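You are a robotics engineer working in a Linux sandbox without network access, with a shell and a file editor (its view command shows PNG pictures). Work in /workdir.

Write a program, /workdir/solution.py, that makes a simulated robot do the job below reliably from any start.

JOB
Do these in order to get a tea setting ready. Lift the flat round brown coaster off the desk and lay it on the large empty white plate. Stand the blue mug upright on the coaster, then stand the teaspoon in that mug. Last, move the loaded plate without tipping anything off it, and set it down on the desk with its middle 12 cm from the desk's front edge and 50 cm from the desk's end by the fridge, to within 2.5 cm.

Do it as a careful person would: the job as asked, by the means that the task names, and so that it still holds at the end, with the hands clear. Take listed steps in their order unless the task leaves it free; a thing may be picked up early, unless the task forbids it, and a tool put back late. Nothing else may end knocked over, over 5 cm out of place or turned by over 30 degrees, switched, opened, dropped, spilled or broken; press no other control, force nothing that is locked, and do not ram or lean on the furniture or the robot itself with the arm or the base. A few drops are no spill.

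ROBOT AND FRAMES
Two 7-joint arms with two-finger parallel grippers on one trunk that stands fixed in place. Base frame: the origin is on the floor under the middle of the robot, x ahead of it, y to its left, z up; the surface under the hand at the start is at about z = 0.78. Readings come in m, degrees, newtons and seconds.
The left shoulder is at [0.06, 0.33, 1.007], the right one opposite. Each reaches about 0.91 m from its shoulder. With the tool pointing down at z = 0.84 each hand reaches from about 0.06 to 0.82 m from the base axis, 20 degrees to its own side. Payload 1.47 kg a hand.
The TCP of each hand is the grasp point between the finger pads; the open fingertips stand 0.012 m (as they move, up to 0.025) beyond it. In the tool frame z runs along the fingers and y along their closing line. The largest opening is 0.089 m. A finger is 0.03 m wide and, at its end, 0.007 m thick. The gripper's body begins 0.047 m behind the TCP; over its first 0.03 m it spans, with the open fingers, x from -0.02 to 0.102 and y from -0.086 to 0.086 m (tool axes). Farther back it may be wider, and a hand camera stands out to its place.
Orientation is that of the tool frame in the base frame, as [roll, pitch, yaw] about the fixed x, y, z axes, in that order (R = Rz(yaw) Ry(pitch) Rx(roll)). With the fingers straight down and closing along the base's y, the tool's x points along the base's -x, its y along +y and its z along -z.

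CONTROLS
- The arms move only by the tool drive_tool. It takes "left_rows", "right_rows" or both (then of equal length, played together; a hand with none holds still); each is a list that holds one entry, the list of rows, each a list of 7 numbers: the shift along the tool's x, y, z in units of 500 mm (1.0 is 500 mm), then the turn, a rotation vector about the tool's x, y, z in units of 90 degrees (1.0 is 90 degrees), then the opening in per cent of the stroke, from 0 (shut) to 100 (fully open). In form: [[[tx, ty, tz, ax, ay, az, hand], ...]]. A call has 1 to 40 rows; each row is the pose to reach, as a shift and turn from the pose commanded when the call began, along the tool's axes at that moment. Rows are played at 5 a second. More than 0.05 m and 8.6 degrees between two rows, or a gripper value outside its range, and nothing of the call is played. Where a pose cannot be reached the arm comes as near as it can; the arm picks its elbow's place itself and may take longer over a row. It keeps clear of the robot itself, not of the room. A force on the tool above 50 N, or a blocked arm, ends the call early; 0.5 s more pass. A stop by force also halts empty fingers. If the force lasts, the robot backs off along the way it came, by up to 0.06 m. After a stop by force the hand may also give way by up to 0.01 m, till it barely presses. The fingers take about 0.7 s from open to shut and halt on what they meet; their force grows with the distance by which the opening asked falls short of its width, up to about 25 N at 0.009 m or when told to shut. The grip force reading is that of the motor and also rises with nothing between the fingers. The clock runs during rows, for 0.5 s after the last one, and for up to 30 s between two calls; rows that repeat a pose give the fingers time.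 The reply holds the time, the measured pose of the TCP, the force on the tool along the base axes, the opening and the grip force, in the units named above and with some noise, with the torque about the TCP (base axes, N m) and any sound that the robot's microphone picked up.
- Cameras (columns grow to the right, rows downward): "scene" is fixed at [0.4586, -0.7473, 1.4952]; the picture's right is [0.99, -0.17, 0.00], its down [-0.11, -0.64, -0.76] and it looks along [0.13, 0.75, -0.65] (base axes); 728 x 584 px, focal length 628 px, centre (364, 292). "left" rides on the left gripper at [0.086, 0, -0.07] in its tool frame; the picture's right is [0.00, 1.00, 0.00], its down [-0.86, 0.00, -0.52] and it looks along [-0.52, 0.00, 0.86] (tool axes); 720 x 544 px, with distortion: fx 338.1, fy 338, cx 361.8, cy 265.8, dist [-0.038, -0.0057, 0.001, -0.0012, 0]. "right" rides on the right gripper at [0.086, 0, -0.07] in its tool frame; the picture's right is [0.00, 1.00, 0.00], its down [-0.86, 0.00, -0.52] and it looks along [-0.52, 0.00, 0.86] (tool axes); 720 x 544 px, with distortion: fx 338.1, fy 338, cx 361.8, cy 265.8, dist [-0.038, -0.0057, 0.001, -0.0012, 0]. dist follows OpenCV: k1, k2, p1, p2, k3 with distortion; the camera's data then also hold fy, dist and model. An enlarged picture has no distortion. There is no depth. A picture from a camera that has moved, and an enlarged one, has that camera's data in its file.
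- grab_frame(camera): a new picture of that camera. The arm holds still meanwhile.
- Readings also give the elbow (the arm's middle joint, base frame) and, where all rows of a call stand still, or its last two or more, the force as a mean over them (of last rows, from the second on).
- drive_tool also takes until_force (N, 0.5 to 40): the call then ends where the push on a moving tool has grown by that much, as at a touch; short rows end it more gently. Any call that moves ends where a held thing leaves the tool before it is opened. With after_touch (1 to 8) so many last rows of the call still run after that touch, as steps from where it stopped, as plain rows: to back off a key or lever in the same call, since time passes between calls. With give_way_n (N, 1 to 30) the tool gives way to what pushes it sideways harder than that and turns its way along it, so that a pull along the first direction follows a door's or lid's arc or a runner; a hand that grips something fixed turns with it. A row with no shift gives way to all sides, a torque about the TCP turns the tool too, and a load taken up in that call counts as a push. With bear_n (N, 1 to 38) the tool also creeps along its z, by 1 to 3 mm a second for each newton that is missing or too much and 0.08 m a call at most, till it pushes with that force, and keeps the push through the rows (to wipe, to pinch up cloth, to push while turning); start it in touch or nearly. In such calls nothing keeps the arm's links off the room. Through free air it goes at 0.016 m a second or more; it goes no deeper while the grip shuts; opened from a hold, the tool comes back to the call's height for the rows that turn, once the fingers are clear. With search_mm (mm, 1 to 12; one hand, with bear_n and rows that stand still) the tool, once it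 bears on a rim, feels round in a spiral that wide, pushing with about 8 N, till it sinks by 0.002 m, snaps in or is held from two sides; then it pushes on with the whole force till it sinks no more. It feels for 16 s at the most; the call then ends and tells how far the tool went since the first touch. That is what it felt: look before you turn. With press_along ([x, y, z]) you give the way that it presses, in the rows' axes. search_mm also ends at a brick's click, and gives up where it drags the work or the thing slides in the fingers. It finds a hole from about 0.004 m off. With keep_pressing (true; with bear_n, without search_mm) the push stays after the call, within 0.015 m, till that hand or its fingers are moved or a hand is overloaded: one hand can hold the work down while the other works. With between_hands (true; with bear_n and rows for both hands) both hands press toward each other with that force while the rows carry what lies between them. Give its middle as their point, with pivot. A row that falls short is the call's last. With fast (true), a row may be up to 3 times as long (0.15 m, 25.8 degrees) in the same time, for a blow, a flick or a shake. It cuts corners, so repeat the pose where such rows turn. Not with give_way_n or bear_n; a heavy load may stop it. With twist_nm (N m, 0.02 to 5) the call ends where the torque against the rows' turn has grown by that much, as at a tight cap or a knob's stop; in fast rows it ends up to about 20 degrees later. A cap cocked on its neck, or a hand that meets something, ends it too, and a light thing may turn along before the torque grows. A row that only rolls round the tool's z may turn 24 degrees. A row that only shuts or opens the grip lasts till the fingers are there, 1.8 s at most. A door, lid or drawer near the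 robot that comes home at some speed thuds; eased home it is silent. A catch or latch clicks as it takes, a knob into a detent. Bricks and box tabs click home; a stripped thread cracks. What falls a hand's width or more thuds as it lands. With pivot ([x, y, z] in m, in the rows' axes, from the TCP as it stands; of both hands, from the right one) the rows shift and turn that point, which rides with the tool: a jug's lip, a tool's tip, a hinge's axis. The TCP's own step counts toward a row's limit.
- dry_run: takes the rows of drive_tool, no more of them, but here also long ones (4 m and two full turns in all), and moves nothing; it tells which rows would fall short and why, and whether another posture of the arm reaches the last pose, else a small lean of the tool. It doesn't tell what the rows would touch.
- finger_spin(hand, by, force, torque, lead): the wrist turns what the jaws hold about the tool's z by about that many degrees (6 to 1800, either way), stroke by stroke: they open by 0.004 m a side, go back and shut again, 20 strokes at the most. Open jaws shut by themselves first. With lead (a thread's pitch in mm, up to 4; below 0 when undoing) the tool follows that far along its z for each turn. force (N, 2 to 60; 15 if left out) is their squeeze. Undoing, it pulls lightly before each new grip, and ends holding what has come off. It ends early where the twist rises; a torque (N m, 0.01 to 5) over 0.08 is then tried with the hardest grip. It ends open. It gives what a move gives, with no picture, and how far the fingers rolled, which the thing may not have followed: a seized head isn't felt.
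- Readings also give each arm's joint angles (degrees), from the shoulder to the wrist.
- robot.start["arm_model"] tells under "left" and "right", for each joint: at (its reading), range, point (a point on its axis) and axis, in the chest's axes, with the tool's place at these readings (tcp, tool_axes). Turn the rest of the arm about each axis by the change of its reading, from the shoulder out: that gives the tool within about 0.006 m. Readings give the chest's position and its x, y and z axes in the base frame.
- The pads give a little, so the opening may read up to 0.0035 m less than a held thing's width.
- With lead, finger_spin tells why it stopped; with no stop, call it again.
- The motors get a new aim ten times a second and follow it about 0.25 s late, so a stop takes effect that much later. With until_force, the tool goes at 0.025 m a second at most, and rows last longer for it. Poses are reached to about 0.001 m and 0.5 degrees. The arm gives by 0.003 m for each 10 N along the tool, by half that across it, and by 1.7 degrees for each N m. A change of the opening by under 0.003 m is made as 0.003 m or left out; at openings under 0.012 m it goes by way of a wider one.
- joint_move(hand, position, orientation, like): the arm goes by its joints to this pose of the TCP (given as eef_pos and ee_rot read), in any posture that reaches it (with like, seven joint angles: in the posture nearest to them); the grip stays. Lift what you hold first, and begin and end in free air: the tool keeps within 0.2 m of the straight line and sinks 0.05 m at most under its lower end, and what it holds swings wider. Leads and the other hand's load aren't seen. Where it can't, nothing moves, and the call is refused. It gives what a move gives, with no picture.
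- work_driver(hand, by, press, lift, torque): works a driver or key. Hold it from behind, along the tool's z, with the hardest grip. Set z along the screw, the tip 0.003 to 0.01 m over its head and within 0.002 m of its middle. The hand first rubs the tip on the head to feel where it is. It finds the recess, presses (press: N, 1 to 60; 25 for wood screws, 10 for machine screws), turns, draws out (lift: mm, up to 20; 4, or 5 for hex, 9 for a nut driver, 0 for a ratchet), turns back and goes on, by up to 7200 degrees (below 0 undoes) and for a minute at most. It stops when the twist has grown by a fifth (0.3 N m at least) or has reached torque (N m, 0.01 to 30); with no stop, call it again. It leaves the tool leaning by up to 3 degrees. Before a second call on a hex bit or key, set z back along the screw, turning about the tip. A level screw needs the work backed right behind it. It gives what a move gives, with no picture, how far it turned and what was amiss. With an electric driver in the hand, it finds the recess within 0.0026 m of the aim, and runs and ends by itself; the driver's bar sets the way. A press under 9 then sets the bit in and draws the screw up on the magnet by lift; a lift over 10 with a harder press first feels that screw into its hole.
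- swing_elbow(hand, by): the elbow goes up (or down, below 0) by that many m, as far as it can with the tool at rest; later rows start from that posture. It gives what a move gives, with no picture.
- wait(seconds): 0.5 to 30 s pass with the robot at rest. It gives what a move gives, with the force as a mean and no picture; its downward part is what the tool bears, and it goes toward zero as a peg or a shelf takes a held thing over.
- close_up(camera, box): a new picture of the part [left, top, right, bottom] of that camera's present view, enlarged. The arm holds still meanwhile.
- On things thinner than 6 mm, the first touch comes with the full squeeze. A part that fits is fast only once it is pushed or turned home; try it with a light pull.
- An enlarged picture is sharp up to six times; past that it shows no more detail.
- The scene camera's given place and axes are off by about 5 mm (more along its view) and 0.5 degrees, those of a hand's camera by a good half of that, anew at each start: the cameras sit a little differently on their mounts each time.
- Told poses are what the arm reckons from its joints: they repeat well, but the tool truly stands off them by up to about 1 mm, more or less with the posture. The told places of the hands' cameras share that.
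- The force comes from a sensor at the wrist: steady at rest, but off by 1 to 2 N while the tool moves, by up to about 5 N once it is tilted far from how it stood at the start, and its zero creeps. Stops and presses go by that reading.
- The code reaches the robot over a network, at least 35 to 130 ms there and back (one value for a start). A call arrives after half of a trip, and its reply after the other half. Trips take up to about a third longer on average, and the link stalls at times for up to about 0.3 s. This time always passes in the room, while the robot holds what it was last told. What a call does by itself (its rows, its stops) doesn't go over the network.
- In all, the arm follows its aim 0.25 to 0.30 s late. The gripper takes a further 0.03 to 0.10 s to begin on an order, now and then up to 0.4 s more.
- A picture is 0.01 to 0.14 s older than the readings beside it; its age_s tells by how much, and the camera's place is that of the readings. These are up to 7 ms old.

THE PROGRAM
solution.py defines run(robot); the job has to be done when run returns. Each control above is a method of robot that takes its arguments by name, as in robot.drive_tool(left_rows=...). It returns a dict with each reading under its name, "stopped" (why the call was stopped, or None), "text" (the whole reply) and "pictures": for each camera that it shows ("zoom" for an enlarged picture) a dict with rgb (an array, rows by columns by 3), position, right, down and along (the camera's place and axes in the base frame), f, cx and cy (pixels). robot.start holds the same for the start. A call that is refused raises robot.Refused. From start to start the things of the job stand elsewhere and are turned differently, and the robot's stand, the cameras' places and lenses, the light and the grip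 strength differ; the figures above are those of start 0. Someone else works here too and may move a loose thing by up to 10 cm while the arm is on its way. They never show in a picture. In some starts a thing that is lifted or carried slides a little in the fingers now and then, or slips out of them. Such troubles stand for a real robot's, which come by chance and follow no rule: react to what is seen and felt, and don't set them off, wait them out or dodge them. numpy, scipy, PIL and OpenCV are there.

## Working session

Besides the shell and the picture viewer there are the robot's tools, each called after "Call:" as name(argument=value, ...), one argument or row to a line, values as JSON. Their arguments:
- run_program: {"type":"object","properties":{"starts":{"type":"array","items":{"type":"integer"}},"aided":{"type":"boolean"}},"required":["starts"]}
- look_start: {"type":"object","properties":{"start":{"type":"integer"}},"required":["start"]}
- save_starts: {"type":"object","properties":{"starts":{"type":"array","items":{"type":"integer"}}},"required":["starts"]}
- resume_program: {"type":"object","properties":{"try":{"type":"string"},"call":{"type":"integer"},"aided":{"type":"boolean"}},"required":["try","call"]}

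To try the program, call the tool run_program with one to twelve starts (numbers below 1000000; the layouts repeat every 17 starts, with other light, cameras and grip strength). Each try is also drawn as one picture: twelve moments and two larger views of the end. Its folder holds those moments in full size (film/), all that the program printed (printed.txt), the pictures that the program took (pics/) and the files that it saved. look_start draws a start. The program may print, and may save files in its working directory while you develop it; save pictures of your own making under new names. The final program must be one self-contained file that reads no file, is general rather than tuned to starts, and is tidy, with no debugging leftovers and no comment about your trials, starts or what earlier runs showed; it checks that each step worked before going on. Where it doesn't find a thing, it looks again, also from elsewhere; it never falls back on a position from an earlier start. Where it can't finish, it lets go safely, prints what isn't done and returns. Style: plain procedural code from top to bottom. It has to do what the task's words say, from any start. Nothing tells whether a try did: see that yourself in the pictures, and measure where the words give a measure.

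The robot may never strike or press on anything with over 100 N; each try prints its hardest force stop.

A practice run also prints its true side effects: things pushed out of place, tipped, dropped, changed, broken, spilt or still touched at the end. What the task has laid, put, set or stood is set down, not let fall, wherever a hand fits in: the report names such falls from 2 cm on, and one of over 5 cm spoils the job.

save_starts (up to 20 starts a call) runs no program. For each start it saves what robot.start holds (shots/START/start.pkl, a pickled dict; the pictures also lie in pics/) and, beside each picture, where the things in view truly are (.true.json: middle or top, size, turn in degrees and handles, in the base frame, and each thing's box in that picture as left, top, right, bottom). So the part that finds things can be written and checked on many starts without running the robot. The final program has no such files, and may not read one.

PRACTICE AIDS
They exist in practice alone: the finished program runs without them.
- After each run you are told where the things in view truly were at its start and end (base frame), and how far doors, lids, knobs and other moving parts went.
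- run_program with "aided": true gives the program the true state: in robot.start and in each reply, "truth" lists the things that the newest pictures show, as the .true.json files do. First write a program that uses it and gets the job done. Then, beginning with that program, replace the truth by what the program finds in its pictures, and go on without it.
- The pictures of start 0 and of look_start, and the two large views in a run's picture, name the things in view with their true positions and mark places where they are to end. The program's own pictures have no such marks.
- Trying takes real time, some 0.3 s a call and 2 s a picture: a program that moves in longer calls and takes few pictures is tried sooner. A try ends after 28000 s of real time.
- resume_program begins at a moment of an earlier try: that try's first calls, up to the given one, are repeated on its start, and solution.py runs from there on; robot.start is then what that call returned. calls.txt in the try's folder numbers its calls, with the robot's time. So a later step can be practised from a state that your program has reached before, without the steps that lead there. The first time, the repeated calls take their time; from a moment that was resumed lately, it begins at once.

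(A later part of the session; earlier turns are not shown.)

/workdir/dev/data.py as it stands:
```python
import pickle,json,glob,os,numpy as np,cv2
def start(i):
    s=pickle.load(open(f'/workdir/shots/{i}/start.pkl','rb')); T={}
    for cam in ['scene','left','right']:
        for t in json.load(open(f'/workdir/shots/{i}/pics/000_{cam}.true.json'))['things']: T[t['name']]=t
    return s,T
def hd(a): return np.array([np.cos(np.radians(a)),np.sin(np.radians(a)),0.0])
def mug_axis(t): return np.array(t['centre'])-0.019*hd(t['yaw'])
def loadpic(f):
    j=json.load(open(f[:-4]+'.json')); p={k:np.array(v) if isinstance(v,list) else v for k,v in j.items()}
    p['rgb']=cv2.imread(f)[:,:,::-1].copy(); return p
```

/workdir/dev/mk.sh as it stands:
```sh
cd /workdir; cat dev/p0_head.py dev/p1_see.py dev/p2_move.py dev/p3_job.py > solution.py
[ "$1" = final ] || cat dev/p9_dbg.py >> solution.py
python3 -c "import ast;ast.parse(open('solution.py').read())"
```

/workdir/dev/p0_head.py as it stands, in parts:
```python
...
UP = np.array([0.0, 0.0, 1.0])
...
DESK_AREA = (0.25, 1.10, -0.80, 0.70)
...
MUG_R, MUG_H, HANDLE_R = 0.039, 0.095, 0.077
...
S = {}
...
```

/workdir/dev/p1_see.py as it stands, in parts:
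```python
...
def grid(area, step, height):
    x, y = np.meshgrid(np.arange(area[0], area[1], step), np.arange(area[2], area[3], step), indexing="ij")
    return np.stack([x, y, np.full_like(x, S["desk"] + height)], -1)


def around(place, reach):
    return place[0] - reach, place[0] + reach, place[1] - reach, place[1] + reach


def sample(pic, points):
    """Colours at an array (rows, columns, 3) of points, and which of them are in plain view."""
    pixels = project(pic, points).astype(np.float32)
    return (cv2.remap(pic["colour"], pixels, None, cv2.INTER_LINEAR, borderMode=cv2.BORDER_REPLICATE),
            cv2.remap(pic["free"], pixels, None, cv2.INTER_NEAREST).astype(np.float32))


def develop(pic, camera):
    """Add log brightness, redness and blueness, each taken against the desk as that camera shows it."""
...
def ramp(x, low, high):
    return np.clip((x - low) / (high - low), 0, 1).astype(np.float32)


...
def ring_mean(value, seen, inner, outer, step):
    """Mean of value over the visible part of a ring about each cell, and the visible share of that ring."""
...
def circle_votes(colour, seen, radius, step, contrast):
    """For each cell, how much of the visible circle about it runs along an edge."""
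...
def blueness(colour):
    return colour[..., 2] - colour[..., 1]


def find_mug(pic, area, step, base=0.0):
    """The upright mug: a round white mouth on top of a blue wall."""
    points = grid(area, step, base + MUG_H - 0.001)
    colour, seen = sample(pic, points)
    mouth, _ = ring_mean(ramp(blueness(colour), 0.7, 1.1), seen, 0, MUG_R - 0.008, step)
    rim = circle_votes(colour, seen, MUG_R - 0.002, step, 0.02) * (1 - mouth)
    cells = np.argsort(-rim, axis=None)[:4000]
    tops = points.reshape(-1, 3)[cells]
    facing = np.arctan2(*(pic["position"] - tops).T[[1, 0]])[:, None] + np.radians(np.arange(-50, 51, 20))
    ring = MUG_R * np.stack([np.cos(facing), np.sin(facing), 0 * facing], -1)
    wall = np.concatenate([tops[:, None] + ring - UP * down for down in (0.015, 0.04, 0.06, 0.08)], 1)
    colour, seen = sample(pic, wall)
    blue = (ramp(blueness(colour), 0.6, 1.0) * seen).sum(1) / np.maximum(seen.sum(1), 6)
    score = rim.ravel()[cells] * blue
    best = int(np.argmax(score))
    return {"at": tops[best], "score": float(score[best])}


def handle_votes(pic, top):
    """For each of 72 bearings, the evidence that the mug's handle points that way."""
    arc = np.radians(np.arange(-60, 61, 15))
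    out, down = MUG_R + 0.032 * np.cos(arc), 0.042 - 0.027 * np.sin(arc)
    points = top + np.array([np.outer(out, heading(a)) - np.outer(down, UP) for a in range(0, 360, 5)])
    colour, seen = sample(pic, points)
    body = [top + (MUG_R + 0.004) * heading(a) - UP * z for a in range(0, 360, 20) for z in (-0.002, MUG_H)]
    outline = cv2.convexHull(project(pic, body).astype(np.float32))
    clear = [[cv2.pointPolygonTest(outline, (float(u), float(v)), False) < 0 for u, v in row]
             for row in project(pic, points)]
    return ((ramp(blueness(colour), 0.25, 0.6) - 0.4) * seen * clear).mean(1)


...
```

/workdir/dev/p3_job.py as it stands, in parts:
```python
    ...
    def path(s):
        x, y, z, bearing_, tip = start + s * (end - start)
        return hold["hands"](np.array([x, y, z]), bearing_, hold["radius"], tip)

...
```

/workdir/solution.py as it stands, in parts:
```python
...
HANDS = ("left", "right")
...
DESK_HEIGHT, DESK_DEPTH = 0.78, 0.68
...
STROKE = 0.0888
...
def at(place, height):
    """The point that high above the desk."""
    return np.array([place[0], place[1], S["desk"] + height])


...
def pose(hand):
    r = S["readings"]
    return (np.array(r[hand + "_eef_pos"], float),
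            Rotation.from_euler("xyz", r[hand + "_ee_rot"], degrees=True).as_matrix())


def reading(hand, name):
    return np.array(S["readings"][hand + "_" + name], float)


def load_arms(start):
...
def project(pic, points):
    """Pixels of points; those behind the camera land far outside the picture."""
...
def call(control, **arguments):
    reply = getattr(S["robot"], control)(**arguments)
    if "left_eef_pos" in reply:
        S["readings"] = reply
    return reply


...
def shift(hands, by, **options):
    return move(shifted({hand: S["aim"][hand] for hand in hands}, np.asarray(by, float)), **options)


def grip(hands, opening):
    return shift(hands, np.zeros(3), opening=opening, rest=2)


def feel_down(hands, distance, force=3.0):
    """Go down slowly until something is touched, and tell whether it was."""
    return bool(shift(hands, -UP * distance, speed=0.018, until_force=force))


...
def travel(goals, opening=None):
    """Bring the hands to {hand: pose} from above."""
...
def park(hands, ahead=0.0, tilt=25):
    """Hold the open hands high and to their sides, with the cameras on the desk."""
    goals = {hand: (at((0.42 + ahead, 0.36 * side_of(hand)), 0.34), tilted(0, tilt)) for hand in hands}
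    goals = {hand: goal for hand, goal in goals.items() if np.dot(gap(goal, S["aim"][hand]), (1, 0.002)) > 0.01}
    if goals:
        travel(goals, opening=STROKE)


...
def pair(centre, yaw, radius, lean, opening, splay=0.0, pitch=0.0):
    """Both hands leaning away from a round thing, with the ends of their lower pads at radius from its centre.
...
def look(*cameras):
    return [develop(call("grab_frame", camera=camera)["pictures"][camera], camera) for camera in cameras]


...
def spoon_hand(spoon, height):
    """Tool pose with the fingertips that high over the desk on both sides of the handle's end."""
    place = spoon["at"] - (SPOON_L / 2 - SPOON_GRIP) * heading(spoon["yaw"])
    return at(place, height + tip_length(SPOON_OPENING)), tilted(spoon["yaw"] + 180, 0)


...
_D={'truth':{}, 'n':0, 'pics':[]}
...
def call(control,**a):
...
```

View /workdir/dev/m.png

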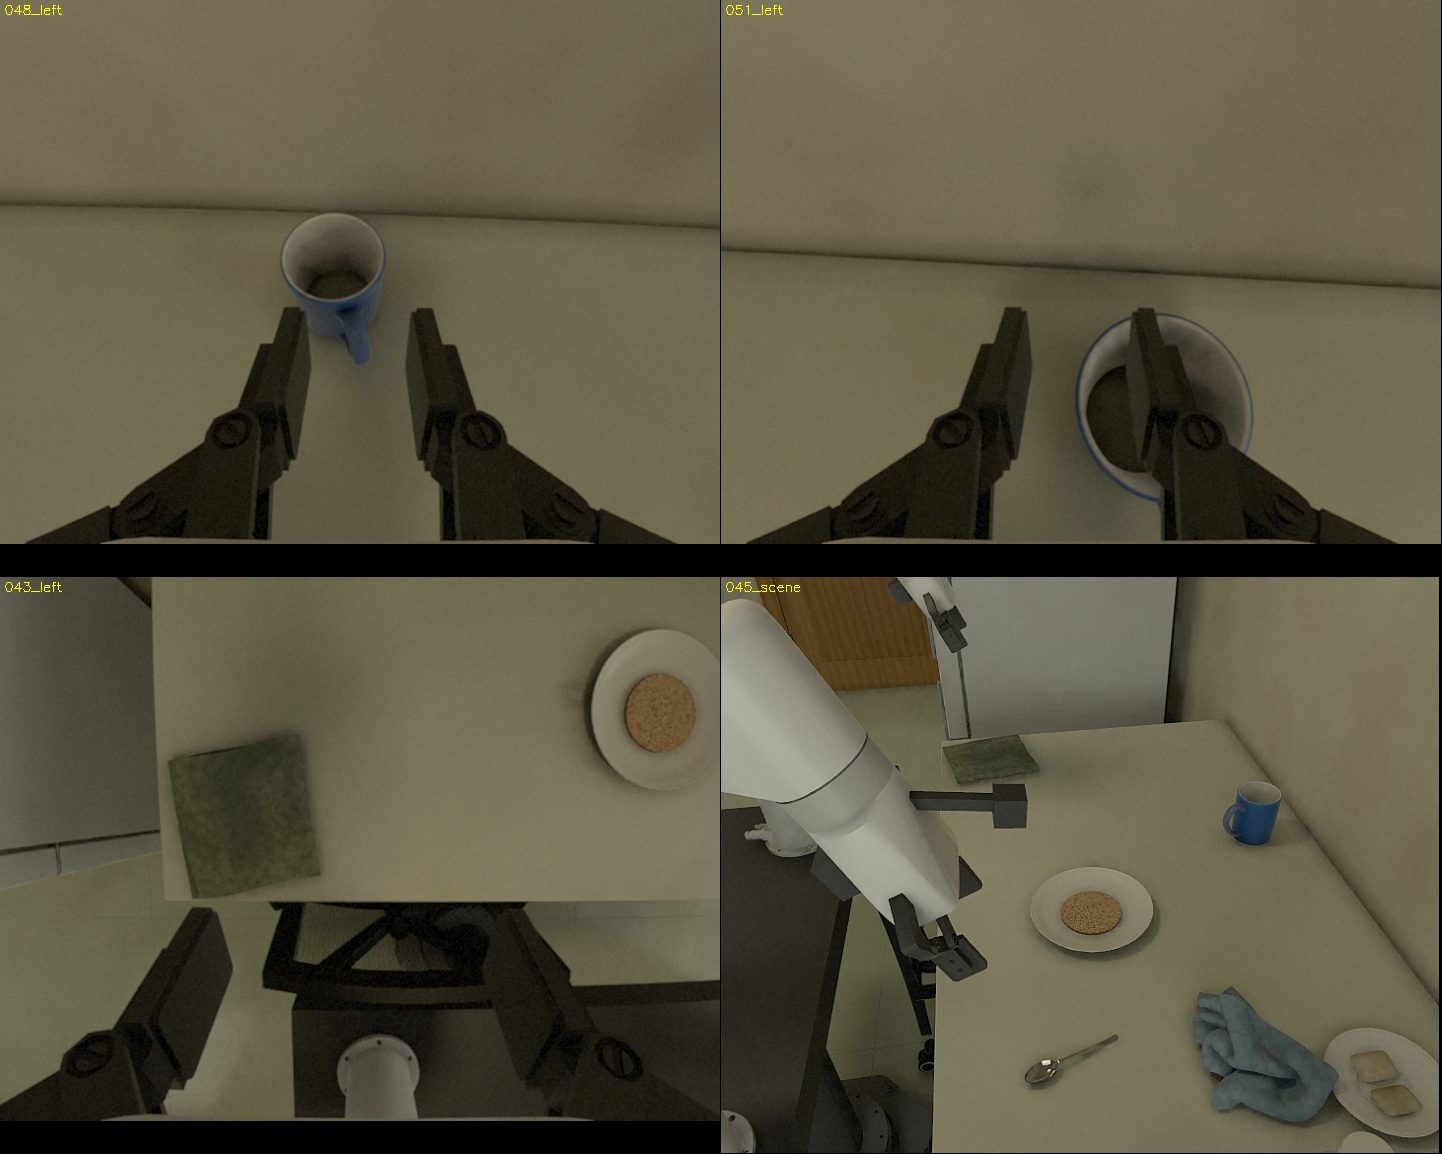

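```bash
cd /workdir; cat >> dev/data.py <<'EOF'
def runpics(run):
    """Yield (file, developed picture, truth) for a debug run; sets S like the program had it."""
    d=pickle.load(open(f'/workdir/runs/{run}/dbg.pkl','rb'))
    S.clear(); S.update(d['S'])
    files=sorted(f for f in glob.glob(f'/workdir/runs/{run}/pics/*.png') if not os.path.basename(f).startswith('000'))
    recs=[p for p in d['pics'] if p['n']>0]
    for f,r in zip(files,recs):
        def get(f=f,r=r):
            S['readings']=r['readings']; pic=dict(r['pic']); pic['rgb']=cv2.imread(f)[:,:,::-1].copy()
            return develop(pic,r['camera'])
        yield os.path.basename(f)[:-4],r['n'],get,r['truth']
EOF
python3 - <<'EOF'
import re
s=open('/workdir/dev/p1_see.py').read()
old=s[s.index('def find_mug'):s.index('def handle_votes')]
new='''def find_mug(pic, area, step, base=0.0):
    """The upright mug: a round white mouth with a blue wall below it or, seen from above, a blue line round it."""
    points = grid(area, step, base + MUG_H - 0.001)
    colour, seen = sample(pic, points)
    mouth, _ = ring_mean(ramp(blueness(colour), 0.7, 1.1), seen, 0, MUG_R - 0.008, step)
    rim = circle_votes(colour, seen, MUG_R - 0.002, step, 0.02) * (1 - mouth)
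    line = cv2.dilate(ramp(blueness(colour), 0.45, 0.8), np.ones((3, 3), np.uint8))
    line, _ = ring_mean(line, seen, MUG_R - 0.0005 - step / 2, MUG_R - 0.0005 + step / 2, step)
    cells = np.argsort(-rim, axis=None)[:4000]
    tops = points.reshape(-1, 3)[cells]
    facing = np.arctan2(*(pic["position"] - tops).T[[1, 0]])[:, None] + np.radians(np.arange(-50, 51, 20))
    ring = MUG_R * np.stack([np.cos(facing), np.sin(facing), 0 * facing], -1)
    wall = np.concatenate([tops[:, None] + ring - UP * down for down in (0.015, 0.04, 0.06, 0.08)], 1)
    colour, seen = sample(pic, wall)
    blue = (ramp(blueness(colour), 0.6, 1.0) * seen).sum(1) / np.maximum(seen.sum(1), 6)
    score = rim.ravel()[cells] * np.maximum(blue, ramp(line.ravel()[cells], 0.2, 0.8))
    best = int(np.argmax(score))
    return {"at": tops[best], "score": float(score[best])}


'''
open('/workdir/dev/p1_see.py','w').write(s.replace(old,new))
EOF
cat > dev/t6.py <<'EOF'
import sys,time
for f in('p0_head','p1_see','data'): exec(open(f'dev/{f}.py').read())
np.set_printoptions(precision=3,suppress=True,linewidth=200)
for name,n,get,T in runpics(sys.argv[1]):
    if not int(sys.argv[2])<=n<=int(sys.argv[3]): continue
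    pic=get(); tr=mug_axis(T['mug'])
    r=find_mug(pic,around(tr,0.17),0.0012); r2=find_mug(pic,DESK_AREA,0.0025)
    print(name,n,'%.2f'%r['score'],((r['at']-tr)[:2]*1000).round(),'| %.2f'%r2['score'],((r2['at']-tr)[:2]*1000).round())
    if name.startswith('051'):
        a=np.radians(np.arange(0,360,30)); 
        for rr in np.arange(0.033,0.044,0.001):
            c,s=sample(pic,(r['at']+rr*np.stack([np.cos(a),np.sin(a),0*a],-1))[None]); print('%.3f'%rr,(blueness(c)*s)[0].round(2))
EOF
python3 dev/t6.py 008_start0 0 60
```

```text
005_left 4 0.00 [-170. -170.] | 0.00 [-605.  124.]
006_right 5 0.00 [-170. -170.] | 0.07 [-227. -486.]
007_scene 6 0.70 [  2. -21.] | 0.69 [  3. -21.]
008_left 7 0.00 [-170. -170.] | 0.00 [-627.  189.]
009_right 8 0.00 [-170. -170.] | 0.06 [-227. -486.]
010_scene 9 0.71 [  2. -21.] | 0.69 [  3. -21.]
015_left 13 0.00 [-170. -170.] | 0.00 [-510.  134.]
016_right 14 0.00 [-170. -170.] | 0.00 [-530.   52.]
018_left 16 0.00 [-170. -170.] | 0.00 [-457.  109.]
019_right 17 0.00 [-170. -170.] | 0.00 [-470.   29.]
029_left 25 0.00 [-170. -170.] | 0.03 [-217. -196.]
030_right 26 0.00 [-170. -170.] | 0.00 [-307. -223.]
040_left 34 0.00 [-170. -170.] | 0.00 [-632.  207.]
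041_right 35 0.00 [-170. -170.] | 0.06 [-225. -481.]
042_scene 36 0.71 [  2. -21.] | 0.69 [  3. -21.]
043_left 37 0.00 [-170. -170.] | 0.00 [-640.  194.]
044_right 38 0.00 [-170. -170.] | 0.06 [-225. -486.]
045_scene 39 0.71 [  2. -21.] | 0.69 [  3. -21.]
048_left 42 0.43 [2. 4.] | 0.39 [3. 4.]
051_left 44 0.36 [-3.  4.] | 0.18 [-5.  2.]
0.033 [-0.    0.18  0.16  0.1  -0.2  -0.01 -0.   -0.    0.    0.    0.    0.  ]
0.034 [ 0.    0.19  0.18  0.11  0.03  0.05 -0.   -0.    0.    0.    0.    0.13]
0.035 [ 0.    0.19  0.2   0.14  0.15  0.06 -0.   -0.    0.    0.    0.08  0.1 ]
0.036 [ 0.    0.18  0.18  0.21  0.25  0.13 -0.   -0.   -0.    0.    0.07  0.09]
0.037 [ 0.    0.16  0.25  0.5   0.7   0.49 -0.   -0.   -0.   -0.    0.04  0.07]
0.038 [ 0.    0.2   0.48  0.54  0.6   0.76 -0.   -0.    0.    0.    0.03  0.07]
0.039 [ 0.    0.3   0.34  0.06  0.09  0.22 -0.   -0.    0.    0.    0.08  0.12]
0.040 [ 0.    0.18 -0.01 -0.1  -0.07  0.06 -0.   -0.    0.    0.    0.22  0.19]
0.041 [ 0.    0.01 -0.13 -0.1  -0.06  0.06 -0.   -0.    0.    0.    0.19  0.16]
0.042 [ 0.   -0.04 -0.15 -0.14 -0.05  0.06 -0.   -0.    0.   -0.    0.04  0.04]
0.043 [ 0.   -0.02 -0.11 -0.18 -0.06  0.06 -0.   -0.    0.   -0.   -0.04 -0.03]
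058_left 50 0.00 [-170. -170.] | 0.00 [-605.  102.]
059_right 51 0.00 [-170. -170.] | 0.06 [-225. -486.]
060_scene 52 0.71 [  2. -21.] | 0.69 [  0. -21.]
063_left 55 0.45 [2. 4.] | 0.40 [3. 4.]
066_left 57 0.38 [-3.  4.] | 0.26 [-5.  2.]
```

```bash
cd /workdir; python3 - <<'EOF'
s=open('/workdir/dev/p1_see.py').read()
s=s.replace('''    mouth, _ = ring_mean(ramp(blueness(colour), 0.7, 1.1), seen, 0, MUG_R - 0.008, step)
''','''    tinge = ramp(blueness(colour), 0.3, 0.55)
    mouth, _ = ring_mean(tinge, seen, 0, MUG_R - 0.008, step)
''').replace('''    line = cv2.dilate(ramp(blueness(colour), 0.45, 0.8), np.ones((3, 3), np.uint8))
    line, _ = ring_mean(line, seen, MUG_R - 0.0005 - step / 2, MUG_R - 0.0005 + step / 2, step)
''','''    line = cv2.dilate(tinge, np.ones((3, 3), np.uint8))
    line, _ = ring_mean(line, seen, MUG_R - 0.001 - step / 2, MUG_R - 0.001 + step / 2, step)
''')
open('/workdir/dev/p1_see.py','w').write(s)
EOF
python3 dev/t6.py 008_start0 34 46 | grep -v '^0\.'; sh dev/mk.sh
```

```text
040_left 34 0.00 [-170. -170.] | 0.08 [-597.   97.]
041_right 35 0.00 [-170. -170.] | 0.23 [-222. -488.]
042_scene 36 0.71 [  2. -21.] | 0.69 [  3. -21.]
043_left 37 0.00 [-170. -170.] | 0.04 [-622.  189.]
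044_right 38 0.00 [-170. -170.] | 0.23 [-222. -488.]
045_scene 39 0.71 [  2. -21.] | 0.69 [  3. -21.]
048_left 42 0.43 [2. 4.] | 0.39 [3. 4.]
051_left 44 0.62 [-3.  4.] | 0.42 [-2.  7.]
```

Call:
run_program(
  starts=[0],
  aided=true,
)

```text
start 0: the program ran to its end; ended at 295 s after 214 calls; force stops 0; side effects: none; picture: runs/009_start0/film.png
truly, at the start (base frame, m): coaster middle [0.482, 0.204, 0.783], turned -38.0 degrees; side plate middle [0.594, -0.025, 0.79], turned 81.0 degrees; mug middle [0.917, 0.137, 0.827], turned -160.0 degrees; teaspoon middle [0.523, -0.289, 0.787], turned -159.0 degrees; desk top fridge end top [0.69, 0.21, 0.78], turned -90.0 degrees
truly, at the end (base frame, m): coaster middle [0.595, -0.026, 0.789], turned -37.0 degrees; side plate middle [0.594, -0.025, 0.79], turned 81.0 degrees; mug middle [0.58, -0.02, 0.84], turned 160.0 degrees; teaspoon middle [0.585, -0.037, 0.86], turned 48.0 degrees; desk top fridge end top [0.69, 0.21, 0.78], turned -90.0 degrees; blue rag middle [0.743, -0.321, 0.804], its own corners [[0.734, -0.284, 0.783], [0.684, -0.386, 0.783], [0.815, -0.365, 0.786], [0.717, -0.213, 0.783]], 31% lying open; top desk drawer middle [0.556, -0.369, 0.672], slid to 0.0 (shut 0.0, open 0.34)
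truly, parts that move: chair seat turns from 0 (shut) to 360 (open) degrees: 0 at the start, 0 to 0 on the way, 0 at the end; top desk drawer slides from 0 (shut) to 340 (open) mm: 0 at the start, 0 to 0 on the way, 0 at the end
.0] o0.0885 q[-15 43 30 65 34 89 -15] 
#187 t262 swing:467<travel:483 r p[0.4653 -0.0995 1.0299] F[-0.1 1.2 0.6] o0.0888 q[36 -24 5 156 46 -10 52] 
#188 t263 travel:484<move_plate:915 l p[0.6417 0.1129 0.9151] F[-0.2 -0.8 -0.4] o0.0263 r p[0.4643 -0.0990 0.9151] F[-0.3 1.8 0.3] o0.0269 
   see plate move_plate:916<run:960 lr #190 [0.769 0.209] 0.77 err [175 234]
#191 t265 rise:460<travel:477 l p[0.6416 0.1118 1.0305] F[-0.4 -0.7 -0.6] o0.0263 r p[0.4645 -0.0990 1.0308] F[-0.1 1.7 0.0] o0.0269 
#192 t268 swing:467<travel:483 r p[0.4189 -0.3606 1.1207] F[0.1 0.9 -0.2] o0.0269 q[-5 -43 -1 136 2 61 -7] 
#193 t270 swing:467<travel:483 l p[0.4194 0.3600 1.1198] F[0.1 -0.5 -0.4] o0.0263 q[-5 -42 -1 136 2 61 -6] 
#194 t272 travel:484<park:500 l p[0.4196 0.3600 1.1197] F[0.0 -0.5 -0.5] o0.0885 r p[0.4204 -0.3600 1.1198] F[0.2 0.9 0.0] o0.0888 
   see plate search:594<move_plate:907 lrs #197 [0.592 -0.026] 0.82 err [-2 -1]
   choose choose_plate_hold (-40, 20)
#198 t274 swing:467<travel:483 l p[0.6417 0.1117 1.0296] F[-0.1 -0.6 -1.0] o0.0885 q[-15 43 30 65 34 89 -15] 
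#199 t277 swing:467<travel:483 r p[0.4645 -0.0988 1.0303] F[0.0 1.8 0.2] o0.0888 q[36 -24 5 157 46 -10 52] 
#200 t278 travel:484<move_plate:915 l p[0.6415 0.1124 0.9152] F[-0.1 -0.7 -0.5] o0.0272 r p[0.4647 -0.0991 0.9148] F[-0.2 1.4 0.2] o0.0269 
   see plate move_plate:916<run:960 lr #202 [0.770 0.210] 0.77 err [176 235]
#203 t280 rise:460<travel:477 l p[0.6418 0.1116 1.0305] F[0.2 -0.5 -0.6] o0.0272 r p[0.4646 -0.0988 1.0307] F[0.1 1.6 0.0] o0.0269 
#204 t283 swing:467<travel:483 r p[0.4207 -0.3595 1.1195] F[0.3 0.9 0.0] o0.0269 q[-5 -42 -1 137 2 61 -6] 
#205 t286 swing:467<travel:483 l p[0.4197 0.3599 1.1197] F[0.1 -0.6 -0.4] o0.0272 q[-5 -42 -1 137 2 61 -7] 
#206 t288 travel:484<park:500 l p[0.4199 0.3599 1.1197] F[0.1 -0.5 -0.4] o0.0888 r p[0.4196 -0.3602 1.1205] F[0.1 0.9 -0.1] o0.0888 
   see plate search:594<move_plate:907 lrs #209 [0.592 -0.026] 0.82 err [-2 -1]
   choose choose_plate_hold (-40, 20)
#210 t291 swing:467<travel:483 l p[0.6418 0.1120 1.0305] F[0.1 -0.5 -1.1] o0.0888 q[-15 42 30 65 34 89 -15] 
#211 t293 swing:467<travel:483 r p[0.4646 -0.0988 1.0305] F[-0.1 1.5 0.4] o0.0888 q[34 -24 6 157 44 -9 54] 
#212 t295 travel:484<move_plate:915 l p[0.6412 0.1120 0.9151] F[-0.1 -0.7 -0.3] o0.0269 r p[0.4643 -0.0992 0.9154] F[-0.4 1.6 0.2] o0.0269 
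   see plate move_plate:916<run:960 lr #214 [0.768 0.208] 0.75 err [174 233]
Not done: the plate would not go to its place
END calls 214 t 294.8
```

```bash
cd /workdir; sed -n '/see mug/,$p' runs/009_start0/printed.txt | cut -c1-230 | head -130
```

```text
   see mug search:594<stand_mug:795 lrs #42 [0.935 0.122] 0.69 err [0 -21]
   see plate stand_mug:796<run:958 lrs #42 [0.591 -0.028] 0.91 err [-3 -3]
   see coaster stand_mug:799<run:958 lrs #42 [0.592 -0.030] 1.00 err [-3 -4]
   see mug take_mug:757<stand_mug:803 l #40 NONE
   see mug take_mug:757<stand_mug:803 r #41 NONE
   see mug take_mug:757<stand_mug:803 s #42 [0.937 0.123] 0.71 err [2 -21]
   see mug take_mug:757<stand_mug:803 s #42 [0.937 0.123] 0.71 err [2 -21]
   choose choose_mug_hold ('left', 1.6651269709473677, 60, 1, 0.0)
#43 t55 swing:467<travel:483 l p[0.8181 0.1188 1.0305] F[0.1 0.1 -0.1] o0.0885 q[52 45 -46 87 19 4 16] 
#44 t56 travel:484<take_mug:762 l p[0.8183 0.1190 0.9842] F[-0.1 0.3 0.1] o0.0356 
   see mug take_mug:764<stand_mug:803 l #45 [0.935 0.148] 0.44 err [1 5]
   choose choose_mug_hold ('left', 3.267677523858241, 60, 1, 0.0)
#46 t59 take_mug:773<stand_mug:803 l p[0.9267 0.1803 0.9240] F[0.1 0.3 -0.2] o0.0356 
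   see mug take_mug:774<stand_mug:803 l #47 [0.932 0.147] 0.58 err [-3 4]
#48 t60 take_mug:781<stand_mug:803 l p[0.9238 0.1794 0.9180] F[0.1 0.3 0.0] o0.0356 
#49 t62 take_mug:783<stand_mug:803 l p[0.9235 0.1798 0.8847] F[0.0 0.2 0.1] o0.0356 
      T mug [0.914, 0.138, 0.828] -165.0 tilt 1 [0.779, 0.877]
#50 t64 grip:443<take_mug:785 l p[0.9233 0.1792 0.8853] F[0.6 -0.5 2.0] o0.0081 
      T mug [0.908, 0.139, 0.863] -164.0 tilt 2 [0.813, 0.912]
#51 t67 take_mug:786<stand_mug:803 l p[0.9152 0.1795 0.9240] F[0.1 0.2 -3.0] o0.0067 
      T mug [0.492, 0.029, 0.863] 159.0 tilt 2 [0.813, 0.913]
#52 t72 stand_mug:808<run:958 l p[0.5216 0.0570 0.9238] F[0.1 0.0 -3.0] o0.0067 q[25 11 2 151 -9 -43 3] 
   see coaster stand_mug:809<run:958 l #53 [0.595 -0.022] 0.67 err [0 4]
      T mug [0.578, -0.019, 0.863] 159.0 tilt 2 [0.813, 0.913]
#54 t74 stand_mug:811<run:958 l p[0.6085 0.0094 0.9241] F[-0.1 0.1 -3.0] o0.0067 
      T mug [0.577, -0.019, 0.84] 159.0 tilt 2 [0.791, 0.889]
#55 t77 feel_down:448<stand_mug:812 l p[0.6076 0.0092 0.9005] F[-0.2 0.1 -2.5] o0.0067 q[25 27 2 130 -9 -37 3] STOP stopped in row 11 (left hand): the force on the tool changed by as much as was asked; the commanded pose now l
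      T mug [0.58, -0.02, 0.84] 160.0 tilt 0 [0.792, 0.887]
#56 t79 grip:443<stand_mug:815 l p[0.6083 0.0092 0.9005] F[0.0 -0.1 -0.1] o0.0364 
#57 t80 rise:460<stand_mug:816 l p[0.6083 0.0100 0.9504] F[0.2 0.0 -0.1] o0.0364 
#58 t81 rise:460<travel:477 l p[0.6084 0.0098 1.0306] F[-0.1 -0.1 -0.3] o0.0364 
#59 t84 swing:467<travel:483 l p[0.4200 0.3608 1.1200] F[0.2 -0.2 -0.2] o0.0364 q[-5 -42 -1 136 2 61 -6] 
#60 t85 travel:484<park:500 l p[0.4198 0.3603 1.1202] F[0.0 0.0 -0.1] o0.0888 
   see mug search:594<stand_mug:795 lrs #63 [0.597 -0.027] 0.80 err [-1 -1]
   see plate stand_mug:796<run:958 lrs #63 [0.592 -0.026] 0.83 err [-2 -1]
   see mug stand_mug:798<run:958 lrs #63 [0.593 -0.026] 0.81 err [-4 1]
   see coaster stand_mug:799<run:958 lrs #63 NONE
   see teaspoon search:594<stand_spoon:858 lrs #66 [0.521 -0.296] 0.92 err [-2 -7] yaw 3
   see mug stand_spoon:859<run:959 lrs #66 [0.593 -0.025] 0.77 err [-5 1]
#67 t93 swing:467<travel:483 r p[0.5683 -0.2742 1.0298] F[0.2 -0.3 0.3] o0.0885 q[3 6 3 99 -0 75 -17] 
#68 t94 travel:484<take_spoon:835 r p[0.5679 -0.2744 0.9347] F[0.1 0.1 0.2] o0.0885 
   see teaspoon take_spoon:838<stand_spoon:860 r #69 [0.525 -0.292] 0.95 err [2 -3] yaw 1
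#70 t96 take_spoon:843<stand_spoon:860 r p[0.5726 -0.2723 0.8645] F[-0.1 -0.1 0.2] o0.0605 
   see teaspoon take_spoon:838<stand_spoon:860 r #71 [0.526 -0.291] 0.91 err [3 -2] yaw 1
#72 t98 take_spoon:843<stand_spoon:860 r p[0.5742 -0.2722 0.8242] F[0.1 0.1 0.3] o0.0605 
   see teaspoon take_spoon:838<stand_spoon:860 r #73 [0.524 -0.292] 0.88 err [1 -3] yaw 1
#74 t99 take_spoon:843<stand_spoon:860 r p[0.5721 -0.2729 0.8150] F[0.0 0.0 0.1] o0.0305 
#75 t101 feel_down:448<take_spoon:847 r p[0.5720 -0.2729 0.8049] F[-0.2 -0.1 0.5] o0.0305 STOP stopped in row 6 (right hand): the force on the tool changed by as much as was asked; the commanded pose now l
#76 t102 take_spoon:848<stand_spoon:860 r p[0.5721 -0.2729 0.8059] F[0.2 0.1 0.0] o0.0305 
      T teaspoon [0.524, -0.291, 0.79] -161.0 tilt 9 [0.778, 0.803]
#77 t103 grip:443<take_spoon:849 r p[0.5727 -0.2727 0.8068] F[0.6 0.1 2.2] o0.0084 
      T teaspoon [0.524, -0.291, 0.83] -161.0 tilt 9 [0.817, 0.842]
#78 t105 take_spoon:850<stand_spoon:860 r p[0.5723 -0.2727 0.8464] F[0.1 0.2 -0.3] o0.0084 
      T teaspoon [0.583, -0.401, 0.787] -128.0 tilt 0 [0.78, 0.794]
#79 t107 rise:460<stand_spoon:869 r p[0.5718 -0.2730 0.9679] F[-0.2 0.3 -0.6] o0.0000 STOP stopped in row 6 (right hand): the held thing left the tool; the commanded pose is now the measured one
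#80 t110 swing:467<stand_spoon:870 r p[0.5242 -0.0649 1.0586] F[-0.2 1.7 0.4] o0.0000 q[30 -4 0 153 1 -44 -0] 
   see mug stand_spoon:871<run:959 r #81 NONE
#82 t111 stand_spoon:873<run:959 r p[0.6021 -0.0194 1.0378] F[-0.5 1.7 0.4] o0.0000 
#83 t113 stand_spoon:874<run:959 r p[0.6015 -0.0192 1.0160] F[-0.4 1.9 0.6] o0.0000 
#84 t114 grip:443<stand_spoon:885 r p[0.6026 -0.0194 1.0160] F[-0.4 1.9 0.5] o0.0300 
#85 t115 rise:460<travel:477 r p[0.6026 -0.0194 1.0297] F[-0.5 1.5 0.1] o0.0300 
#86 t118 swing:467<travel:483 r p[0.4199 -0.3598 1.1200] F[0.3 0.6 -0.1] o0.0300 q[-5 -42 -1 136 2 61 -6] 
#87 t119 travel:484<park:500 r p[0.4197 -0.3599 1.1201] F[0.1 0.8 0.0] o0.0888 
   see teaspoon search:594<stand_spoon:858 lrs #90 [0.580 -0.405] 0.88 err [-3 -4] yaw 2
   see mug stand_spoon:859<run:959 lrs #90 [0.593 -0.025] 0.78 err [-5 1]
#91 t126 swing:467<travel:483 r p[0.6107 -0.3627 1.0296] F[0.1 0.1 0.0] o0.0888 q[-40 19 44 88 -13 78 -48] 
#92 t128 travel:484<take_spoon:835 r p[0.6103 -0.3629 0.9338] F[0.1 0.2 0.1] o0.0888 
   see teaspoon take_spoon:838<stand_spoon:860 r #93 [0.585 -0.402] 0.96 err [2 -1] yaw 0
#94 t130 take_spoon:843<stand_spoon:860 r p[0.6172 -0.3611 0.8642] F[0.0 0.3 0.1] o0.0599 
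   see teaspoon take_spoon:838<stand_spoon:860 r #95 [0.586 -0.402] 0.96 err [3 -1] yaw 0
#96 t132 take_spoon:843<stand_spoon:860 r p[0.6173 -0.3603 0.8248] F[0.2 -0.1 -0.1] o0.0599 
   see teaspoon take_spoon:838<stand_spoon:860 r #97 [0.586 -0.401] 0.88 err [3 -0] yaw 0
#98 t133 take_spoon:843<stand_spoon:860 r p[0.6177 -0.3602 0.8146] F[0.1 -0.1 0.0] o0.0300 
#99 t135 feel_down:448<take_spoon:847 r p[0.6184 -0.3607 0.8050] F[0.1 -0.2 0.5] o0.0300 STOP stopped in row 6 (right hand): the force on the tool changed by as much as was asked; the commanded pose now l
#100 t135 take_spoon:848<stand_spoon:860 r p[0.6185 -0.3605 0.8061] F[0.1 0.0 0.0] o0.0300 
      T teaspoon [0.589, -0.405, 0.787] -122.0 tilt 2 [0.779, 0.795]
#101 t137 grip:443<take_spoon:849 r p[0.6192 -0.3603 0.8084] F[0.2 0.3 4.2] o0.0000 
      T teaspoon [0.588, -0.405, 0.787] -122.0 tilt 5 [0.779, 0.795]
#102 t138 take_spoon:850<stand_spoon:860 r p[0.6180 -0.3603 0.8268] F[0.1 0.0 0.2] o0.0000 STOP stopped in row 4 (right hand): the held thing left the tool; the commanded pose is now the measured one
#103 t140 grip:443<stand_spoon:885 r p[0.6181 -0.3602 0.8269] F[0.1 0.0 0.0] o0.0300 
#104 t142 rise:460<travel:477 r p[0.6181 -0.3595 1.0293] F[-0.1 -0.2 -0.4] o0.0300 
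#105 t144 swing:467<travel:483 r p[0.4194 -0.3600 1.1197] F[0.4 0.6 -0.3] o0.0300 q[-5 -42 -1 136 2 61 -6] 
#106 t145 travel:484<park:500 r p[0.4196 -0.3602 1.1197] F[0.1 0.5 -0.1] o0.0885 
   see teaspoon search:594<stand_spoon:858 lrs #109 [0.585 -0.408] 0.90 err [-3 -3] yaw 2
   see mug stand_spoon:859<run:959 lrs #109 [0.593 -0.025] 0.78 err [-5 1]
#110 t152 swing:467<travel:483 r p[0.6114 -0.3622 1.0299] F[0.0 -0.2 0.3] o0.0885 q[-37 19 41 88 -12 78 -55] 
#111 t153 travel:484<take_spoon:835 r p[0.6103 -0.3622 0.9347] F[0.1 0.1 0.1] o0.0885 
   see teaspoon take_spoon:838<stand_spoon:860 r #112 [0.590 -0.406] 0.96 err [2 -1] yaw 0
#113 t155 take_spoon:843<stand_spoon:860 r p[0.6177 -0.3618 0.8647] F[0.0 0.2 0.1] o0.0605 
   see teaspoon take_spoon:838<stand_spoon:860 r #114 [0.591 -0.406] 0.96 err [3 -1] yaw 0
#115 t157 take_spoon:843<stand_spoon:860 r p[0.6181 -0.3617 0.8250] F[0.2 0.1 0.0] o0.0605 
   see teaspoon take_spoon:838<stand_spoon:860 r #116 [0.590 -0.405] 0.90 err [2 -0] yaw 2
#117 t158 take_spoon:843<stand_spoon:860 r p[0.6161 -0.3597 0.8142] F[-0.1 0.1 0.0] o0.0297 
#118 t160 feel_down:448<take_spoon:847 r p[0.6158 -0.3595 0.8052] F[0.1 0.1 0.4] o0.0297 STOP stopped in row 6 (right hand): the force on the tool changed by as much as was asked; the commanded pose now l
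#119 t161 take_spoon:848<stand_spoon:860 r p[0.6158 -0.3598 0.8062] F[0.2 0.1 0.1] o0.0297 
      T teaspoon [0.589, -0.405, 0.79] -122.0 tilt 7 [0.778, 0.803]
#120 t162 grip:443<take_spoon:849 r p[0.6159 -0.3597 0.8064] F[0.9 0.2 1.4] o0.0087 
      T teaspoon [0.588, -0.406, 0.83] -122.0 tilt 7 [0.818, 0.842]
#121 t164 take_spoon:850<stand_spoon:860 r p[0.6158 -0.3603 0.8463] F[0.2 0.3 -0.3] o0.0087 
      T teaspoon [0.588, -0.385, 0.788] -115.0 tilt 170 [0.778, 0.799]
#122 t166 rise:460<stand_spoon:869 r p[0.6157 -0.3595 1.0295] F[0.3 0.0 -0.2] o0.0000 STOP stopped in row 8 (right hand): the held thing left the tool; the commanded pose is now the measured one
      TXT heard: thud
      T teaspoon [0.588, -0.385, 0.788] -112.0 tilt 176 [0.777, 0.799]
#123 t169 swing:467<stand_spoon:870 r p[0.5239 -0.0637 1.0580] F[-0.4 1.9 0.2] o0.0000 q[28 -4 2 153 0 -44 -0] 
   see mug stand_spoon:871<run:959 r #124 NONE
#125 t172 stand_spoon:873<run:959 r p[0.6023 -0.0192 1.0380] F[-0.3 1.9 0.3] o0.0000 
#126 t173 stand_spoon:874<run:959 r p[0.6025 -0.0194 1.0158] F[-0.3 2.0 0.5] o0.0000 
#127 t174 grip:443<stand_spoon:885 r p[0.6025 -0.0194 1.0159] F[-0.3 2.1 0.4] o0.0300 
#128 t175 rise:460<travel:477 r p[0.6024 -0.0197 1.0299] F[-0.3 1.9 0.3] o0.0300 
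#129 t178 swing:467<travel:483 r p[0.4194 -0.3605 1.1200] F[0.3 0.8 -0.1] o0.0300 q[-5 -42 -1 136 2 61 -7] 
#130 t180 travel:484<park:500 r p[0.4196 -0.3603 1.1200] F[0.3 0.7 -0.1] o0.0885 
   see teaspoon search:594<stand_spoon:858 lrs #133 [0.585 -0.388] 0.92 err [-3 -3] yaw -2
   see mug stand_spoon:859<run:959 lrs #133 [0.593 -0.024] 0.78 err [-5 2]
#134 t186 swing:467<travel:483 r p[0.6066 -0.3403 1.0305] F[-0.1 0.1 0.2] o0.0885 q[-37 18 43 89 -12 78 -59] 
#135 t188 travel:484<take_spoon:835 r p[0.6063 -0.3398 0.9342] F[0.2 0.1 0.2] o0.0885 
   see teaspoon take_spoon:838<stand_spoon:860 r #136 [0.593 -0.382] 0.90 err [5 3] yaw -2
#137 t190 take_spoon:843<stand_spoon:860 r p[0.6135 -0.3348 0.8645] F[0.3 0.1 0.1] o0.0605 
   see teaspoon take_spoon:838<stand_spoon:860 r #138 [0.593 -0.378] 0.88 err [5 7] yaw 0
#139 t191 take_spoon:843<stand_spoon:860 r p[0.6126 -0.3299 0.8244] F[0.2 0.1 0.0] o0.0605 
   see teaspoon take_spoon:838<stand_spoon:860 r #140 [0.592 -0.376] 0.90 err [4 9] yaw 2
#141 t193 take_spoon:843<stand_spoon:860 r p[0.6099 -0.3267 0.8150] F[0.2 0.0 0.0] o0.0305 
#142 t194 feel_down:448<take_spoon:847 r p[0.6104 -0.3268 0.8051] F[0.0 0.1 0.4] o0.0305 STOP stopped in row 6 (right hand): the force on the tool changed by as much as was asked; the commanded pose now l
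#143 t195 take_spoon:848<stand_spoon:860 r p[0.6101 -0.3267 0.8059] F[0.1 0.0 -0.1] o0.0305 
#144 t197 grip:443<take_spoon:849 r p[0.6101 -0.3267 0.8060] F[0.1 0.1 0.1] o0.0092 
      T teaspoon [0.588, -0.385, 0.828] -110.0 tilt 176 [0.817, 0.839]
#145 t198 take_spoon:850<stand_spoon:860 r p[0.6097 -0.3266 0.8462] F[0.1 0.2 -0.4] o0.0092 
      T teaspoon [0.589, -0.383, 1.009] -110.0 tilt 173 [0.994, 1.025]
#146 t201 rise:460<stand_spoon:869 r p[0.6098 -0.3263 1.0308] F[0.2 0.1 -0.6] o0.0092 
#147 joint_move swing:467<stand_spoon:870 REFUSED it found no way there; nothing moved
      T teaspoon [0.53, -0.06, 0.994] -150.0 tilt 97 [0.923, 1.064]
```

View /workdir/runs/009_start0/film.png

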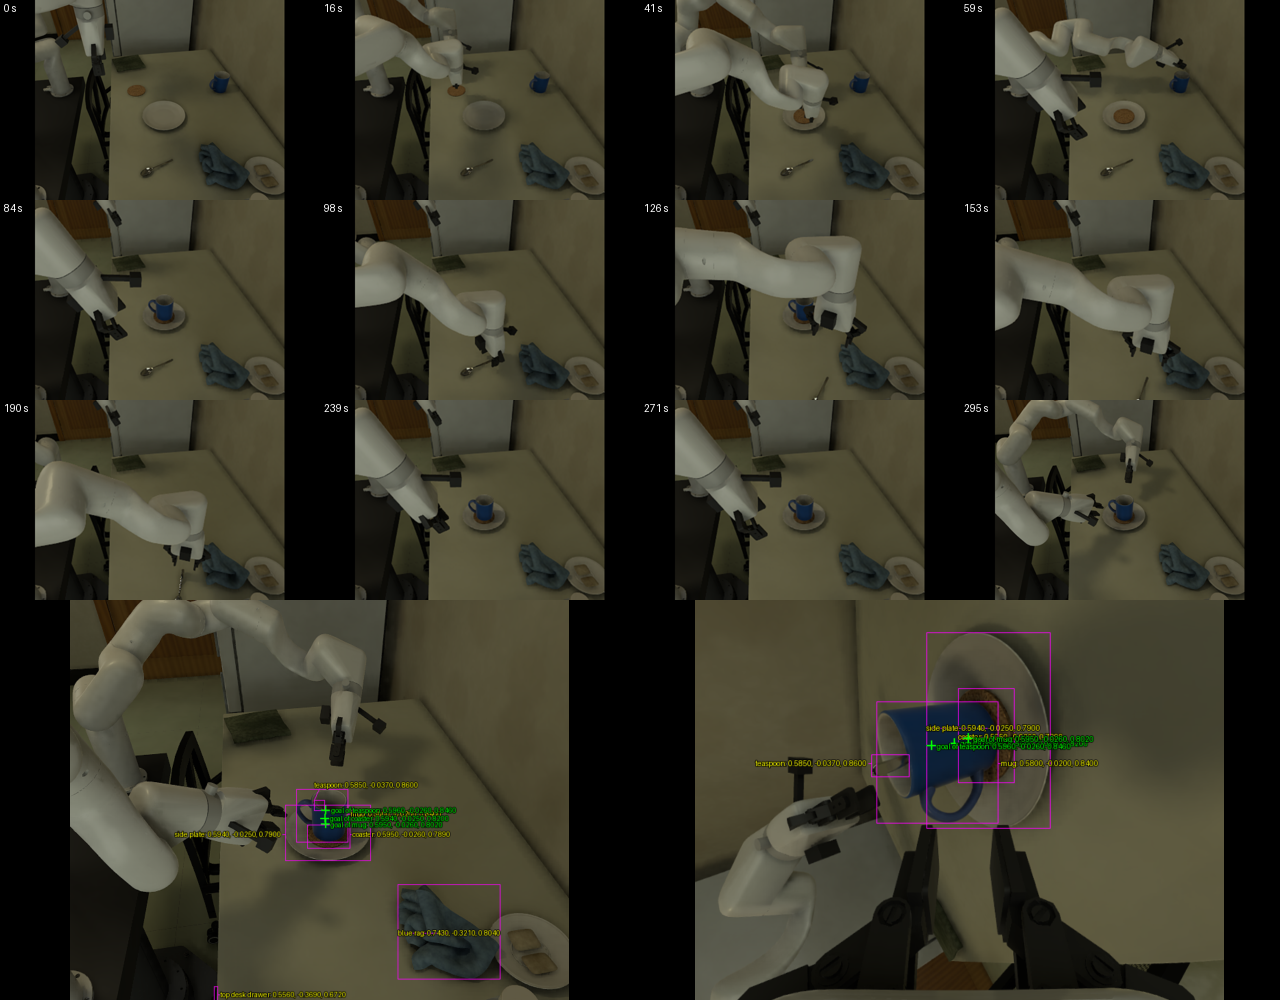

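```bash
cd /workdir; cat > dev/x1.py <<'EOF'

def zoom(cam, centre, half):
    pic=look(cam)[0]; u,v=project(pic,centre); d=(centre-pic['position'])@pic['along']; w=half*pic['f']/d
    box=[int(max(0,u-w)),int(max(0,v-w*.75)),int(min(719,u+w)),int(min(543,v+w*.75))]
    print('zoom',box); call('close_up',camera=cam,box=box)
def _run(robot):
    S.clear()
    S.update({"robot": robot, "readings": robot.start, "desk": DESK_HEIGHT, "desk colour": {}})
    S["aim"] = {hand: pose(hand) for hand in HANDS}
    S["opening"] = {hand: STROKE for hand in HANDS}
    load_arms(robot.start)
    t=_D['truth']['teaspoon']; print(t)
    sp={'at':np.array(t['centre']),'yaw':t['yaw']}
    park(HANDS)
    travel({'left':pair(at((0.44,-0.06),0.012),35,0.0,60,0.027)['left']},0.027)
    zoom('left',sp['at'],0.085)
    travel({'right':spoon_hand(sp,0.01)},0.03)
    feel_down(['right'],0.02)
    zoom('left',spoon_hand(sp,-0.02)[0],0.04)
    grip(['right'],0)
    zoom('left',spoon_hand(sp,-0.02)[0],0.04)
    shift(['right'],UP*0.03,speed=0.05)
    zoom('left',sp['at']+UP*0.03,0.085)
    zoom('left',spoon_hand(sp,0.01)[0],0.04)
    for k in range(3):
        call('wait',seconds=3); print(reading('right','opening'),[ (t['centre'],t['tilt']) for t in S['readings'].get('truth',[]) if t['name']=='teaspoon'])
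    zoom('left',spoon_hand(sp,0.01)[0],0.04)
EOF
sh dev/mk.sh; cat dev/x1.py >> solution.py
```

```text
(no output)
```

Call:
run_program(
  starts=[0],
  aided=true,
)

```text
start 0: the program ran to its end; ended at 35 s after 25 calls; force stops 0; side effects: teaspoon is still touched; picture: runs/010_start0/film.png
truly, at the start (base frame, m): coaster middle [0.482, 0.204, 0.783], turned -38.0 degrees; side plate middle [0.594, -0.025, 0.79], turned 81.0 degrees; mug middle [0.917, 0.137, 0.827], turned -160.0 degrees; teaspoon middle [0.523, -0.289, 0.787], turned -159.0 degrees; desk top fridge end top [0.69, 0.21, 0.78], turned -90.0 degrees
truly, at the end (base frame, m): coaster middle [0.482, 0.204, 0.783], turned -38.0 degrees; side plate middle [0.594, -0.025, 0.79], turned 81.0 degrees; mug middle [0.917, 0.137, 0.827], turned -160.0 degrees; teaspoon middle [0.523, -0.288, 0.819], turned -160.0 degrees; desk top fridge end top [0.69, 0.21, 0.78], turned -90.0 degrees; blue rag middle [0.743, -0.321, 0.804], its own corners [[0.734, -0.284, 0.783], [0.684, -0.386, 0.783], [0.815, -0.365, 0.786], [0.717, -0.213, 0.783]], 31% lying open; top desk drawer middle [0.556, -0.369, 0.672], slid to 0.0 (shut 0.0, open 0.34); plum drink bottle middle [0.73, -0.55, 0.881], turned -82.0 degrees; tea bag middle [0.9, -0.366, 0.791], turned -90.0 degrees; saucer middle [0.9, -0.39, 0.79], turned -90.0 degrees; lid middle [0.73, -0.55, 0.978], turned -82.0 degrees; tea bag middle [0.902, -0.414, 0.79], turned -86.0 degrees; short glass middle [0.68, -0.66, 0.816], turned -65.0 degrees
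truly, parts that move: wide desk drawer slides from 0 (shut) to 340 (open) mm: 0 at the start, 0 to 0 on the way, 0 at the end; top desk drawer slides from 0 (shut) to 340 (open) mm: 0 at the start, 0 to 0 on the way, 0 at the end; middle desk drawer slides from 0 (shut) to 340 (open) mm: 0 at the start, 0 to 0 on the way, 0 at the end
{'name': 'teaspoon', 'centre': [0.523, -0.289, 0.787], 'size': [0.14, 0.029, 0.014], 'yaw': -159.0, 'tilt': 0, 'foot_top_z': [0.78, 0.794], 'handles': [[0.541, -0.282, 0.787]]}
#1 t3 swing:467<travel:483 r p[0.4199 -0.3604 1.1198] F[0.1 0.9 -0.2] o0.0888 q[-5 -42 -1 137 2 61 -6] 
#2 t7 swing:467<travel:483 l p[0.4201 0.3602 1.1201] F[-0.1 0.1 0.2] o0.0888 q[-4 -42 -1 136 2 61 -6] 
#3 t8 travel:484<park:500 l p[0.4202 0.3599 1.1202] F[-0.1 -0.1 0.2] o0.0888 r p[0.4199 -0.3602 1.1197] F[0.2 0.5 -0.2] o0.0888 
#4 t11 swing:467<travel:483 l p[0.4319 -0.0482 1.0301] F[-0.2 0.0 0.1] o0.0888 q[110 -22 -58 148 27 -19 47] 
#5 t13 travel:484<_run:1038 l p[0.4313 -0.0483 0.8159] F[-0.1 0.0 0.3] o0.0269 
zoom [378, 174, 550, 303]
#8 t16 swing:467<travel:483 r p[0.5710 -0.2706 1.0300] F[0.2 -0.1 -0.2] o0.0888 q[2 7 5 98 -1 75 -14] 
#9 t18 travel:484<_run:1040 r p[0.5714 -0.2711 0.8150] F[0.2 -0.1 0.0] o0.0305 
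#10 t20 feel_down:448<_run:1041 r p[0.5718 -0.2709 0.8050] F[-0.3 0.1 0.5] o0.0305 STOP stopped in row 6 (right hand): the force on the tool changed by as much as was asked; the commanded pose now l
zoom [431, 154, 516, 217]
      T teaspoon [0.524, -0.289, 0.79] -160.0 tilt 5 [0.779, 0.802]
#13 t21 grip:443<_run:1043 r p[0.5719 -0.2708 0.8060] F[0.2 0.0 2.4] o0.0087 
zoom [431, 154, 516, 217]
      T teaspoon [0.523, -0.288, 0.819] -160.0 tilt 5 [0.807, 0.832]
#16 t24 _run:1045<run:1020 r p[0.5714 -0.2702 0.8344] F[0.1 0.0 -0.4] o0.0087 
zoom [406, 179, 584, 313]
zoom [462, 158, 550, 224]
0.0087 [([0.523, -0.288, 0.819], 5)]
0.0087 [([0.523, -0.288, 0.819], 5)]
0.0087 [([0.523, -0.288, 0.819], 5)]
zoom [462, 158, 550, 224]
END calls 25 t 34.6
```

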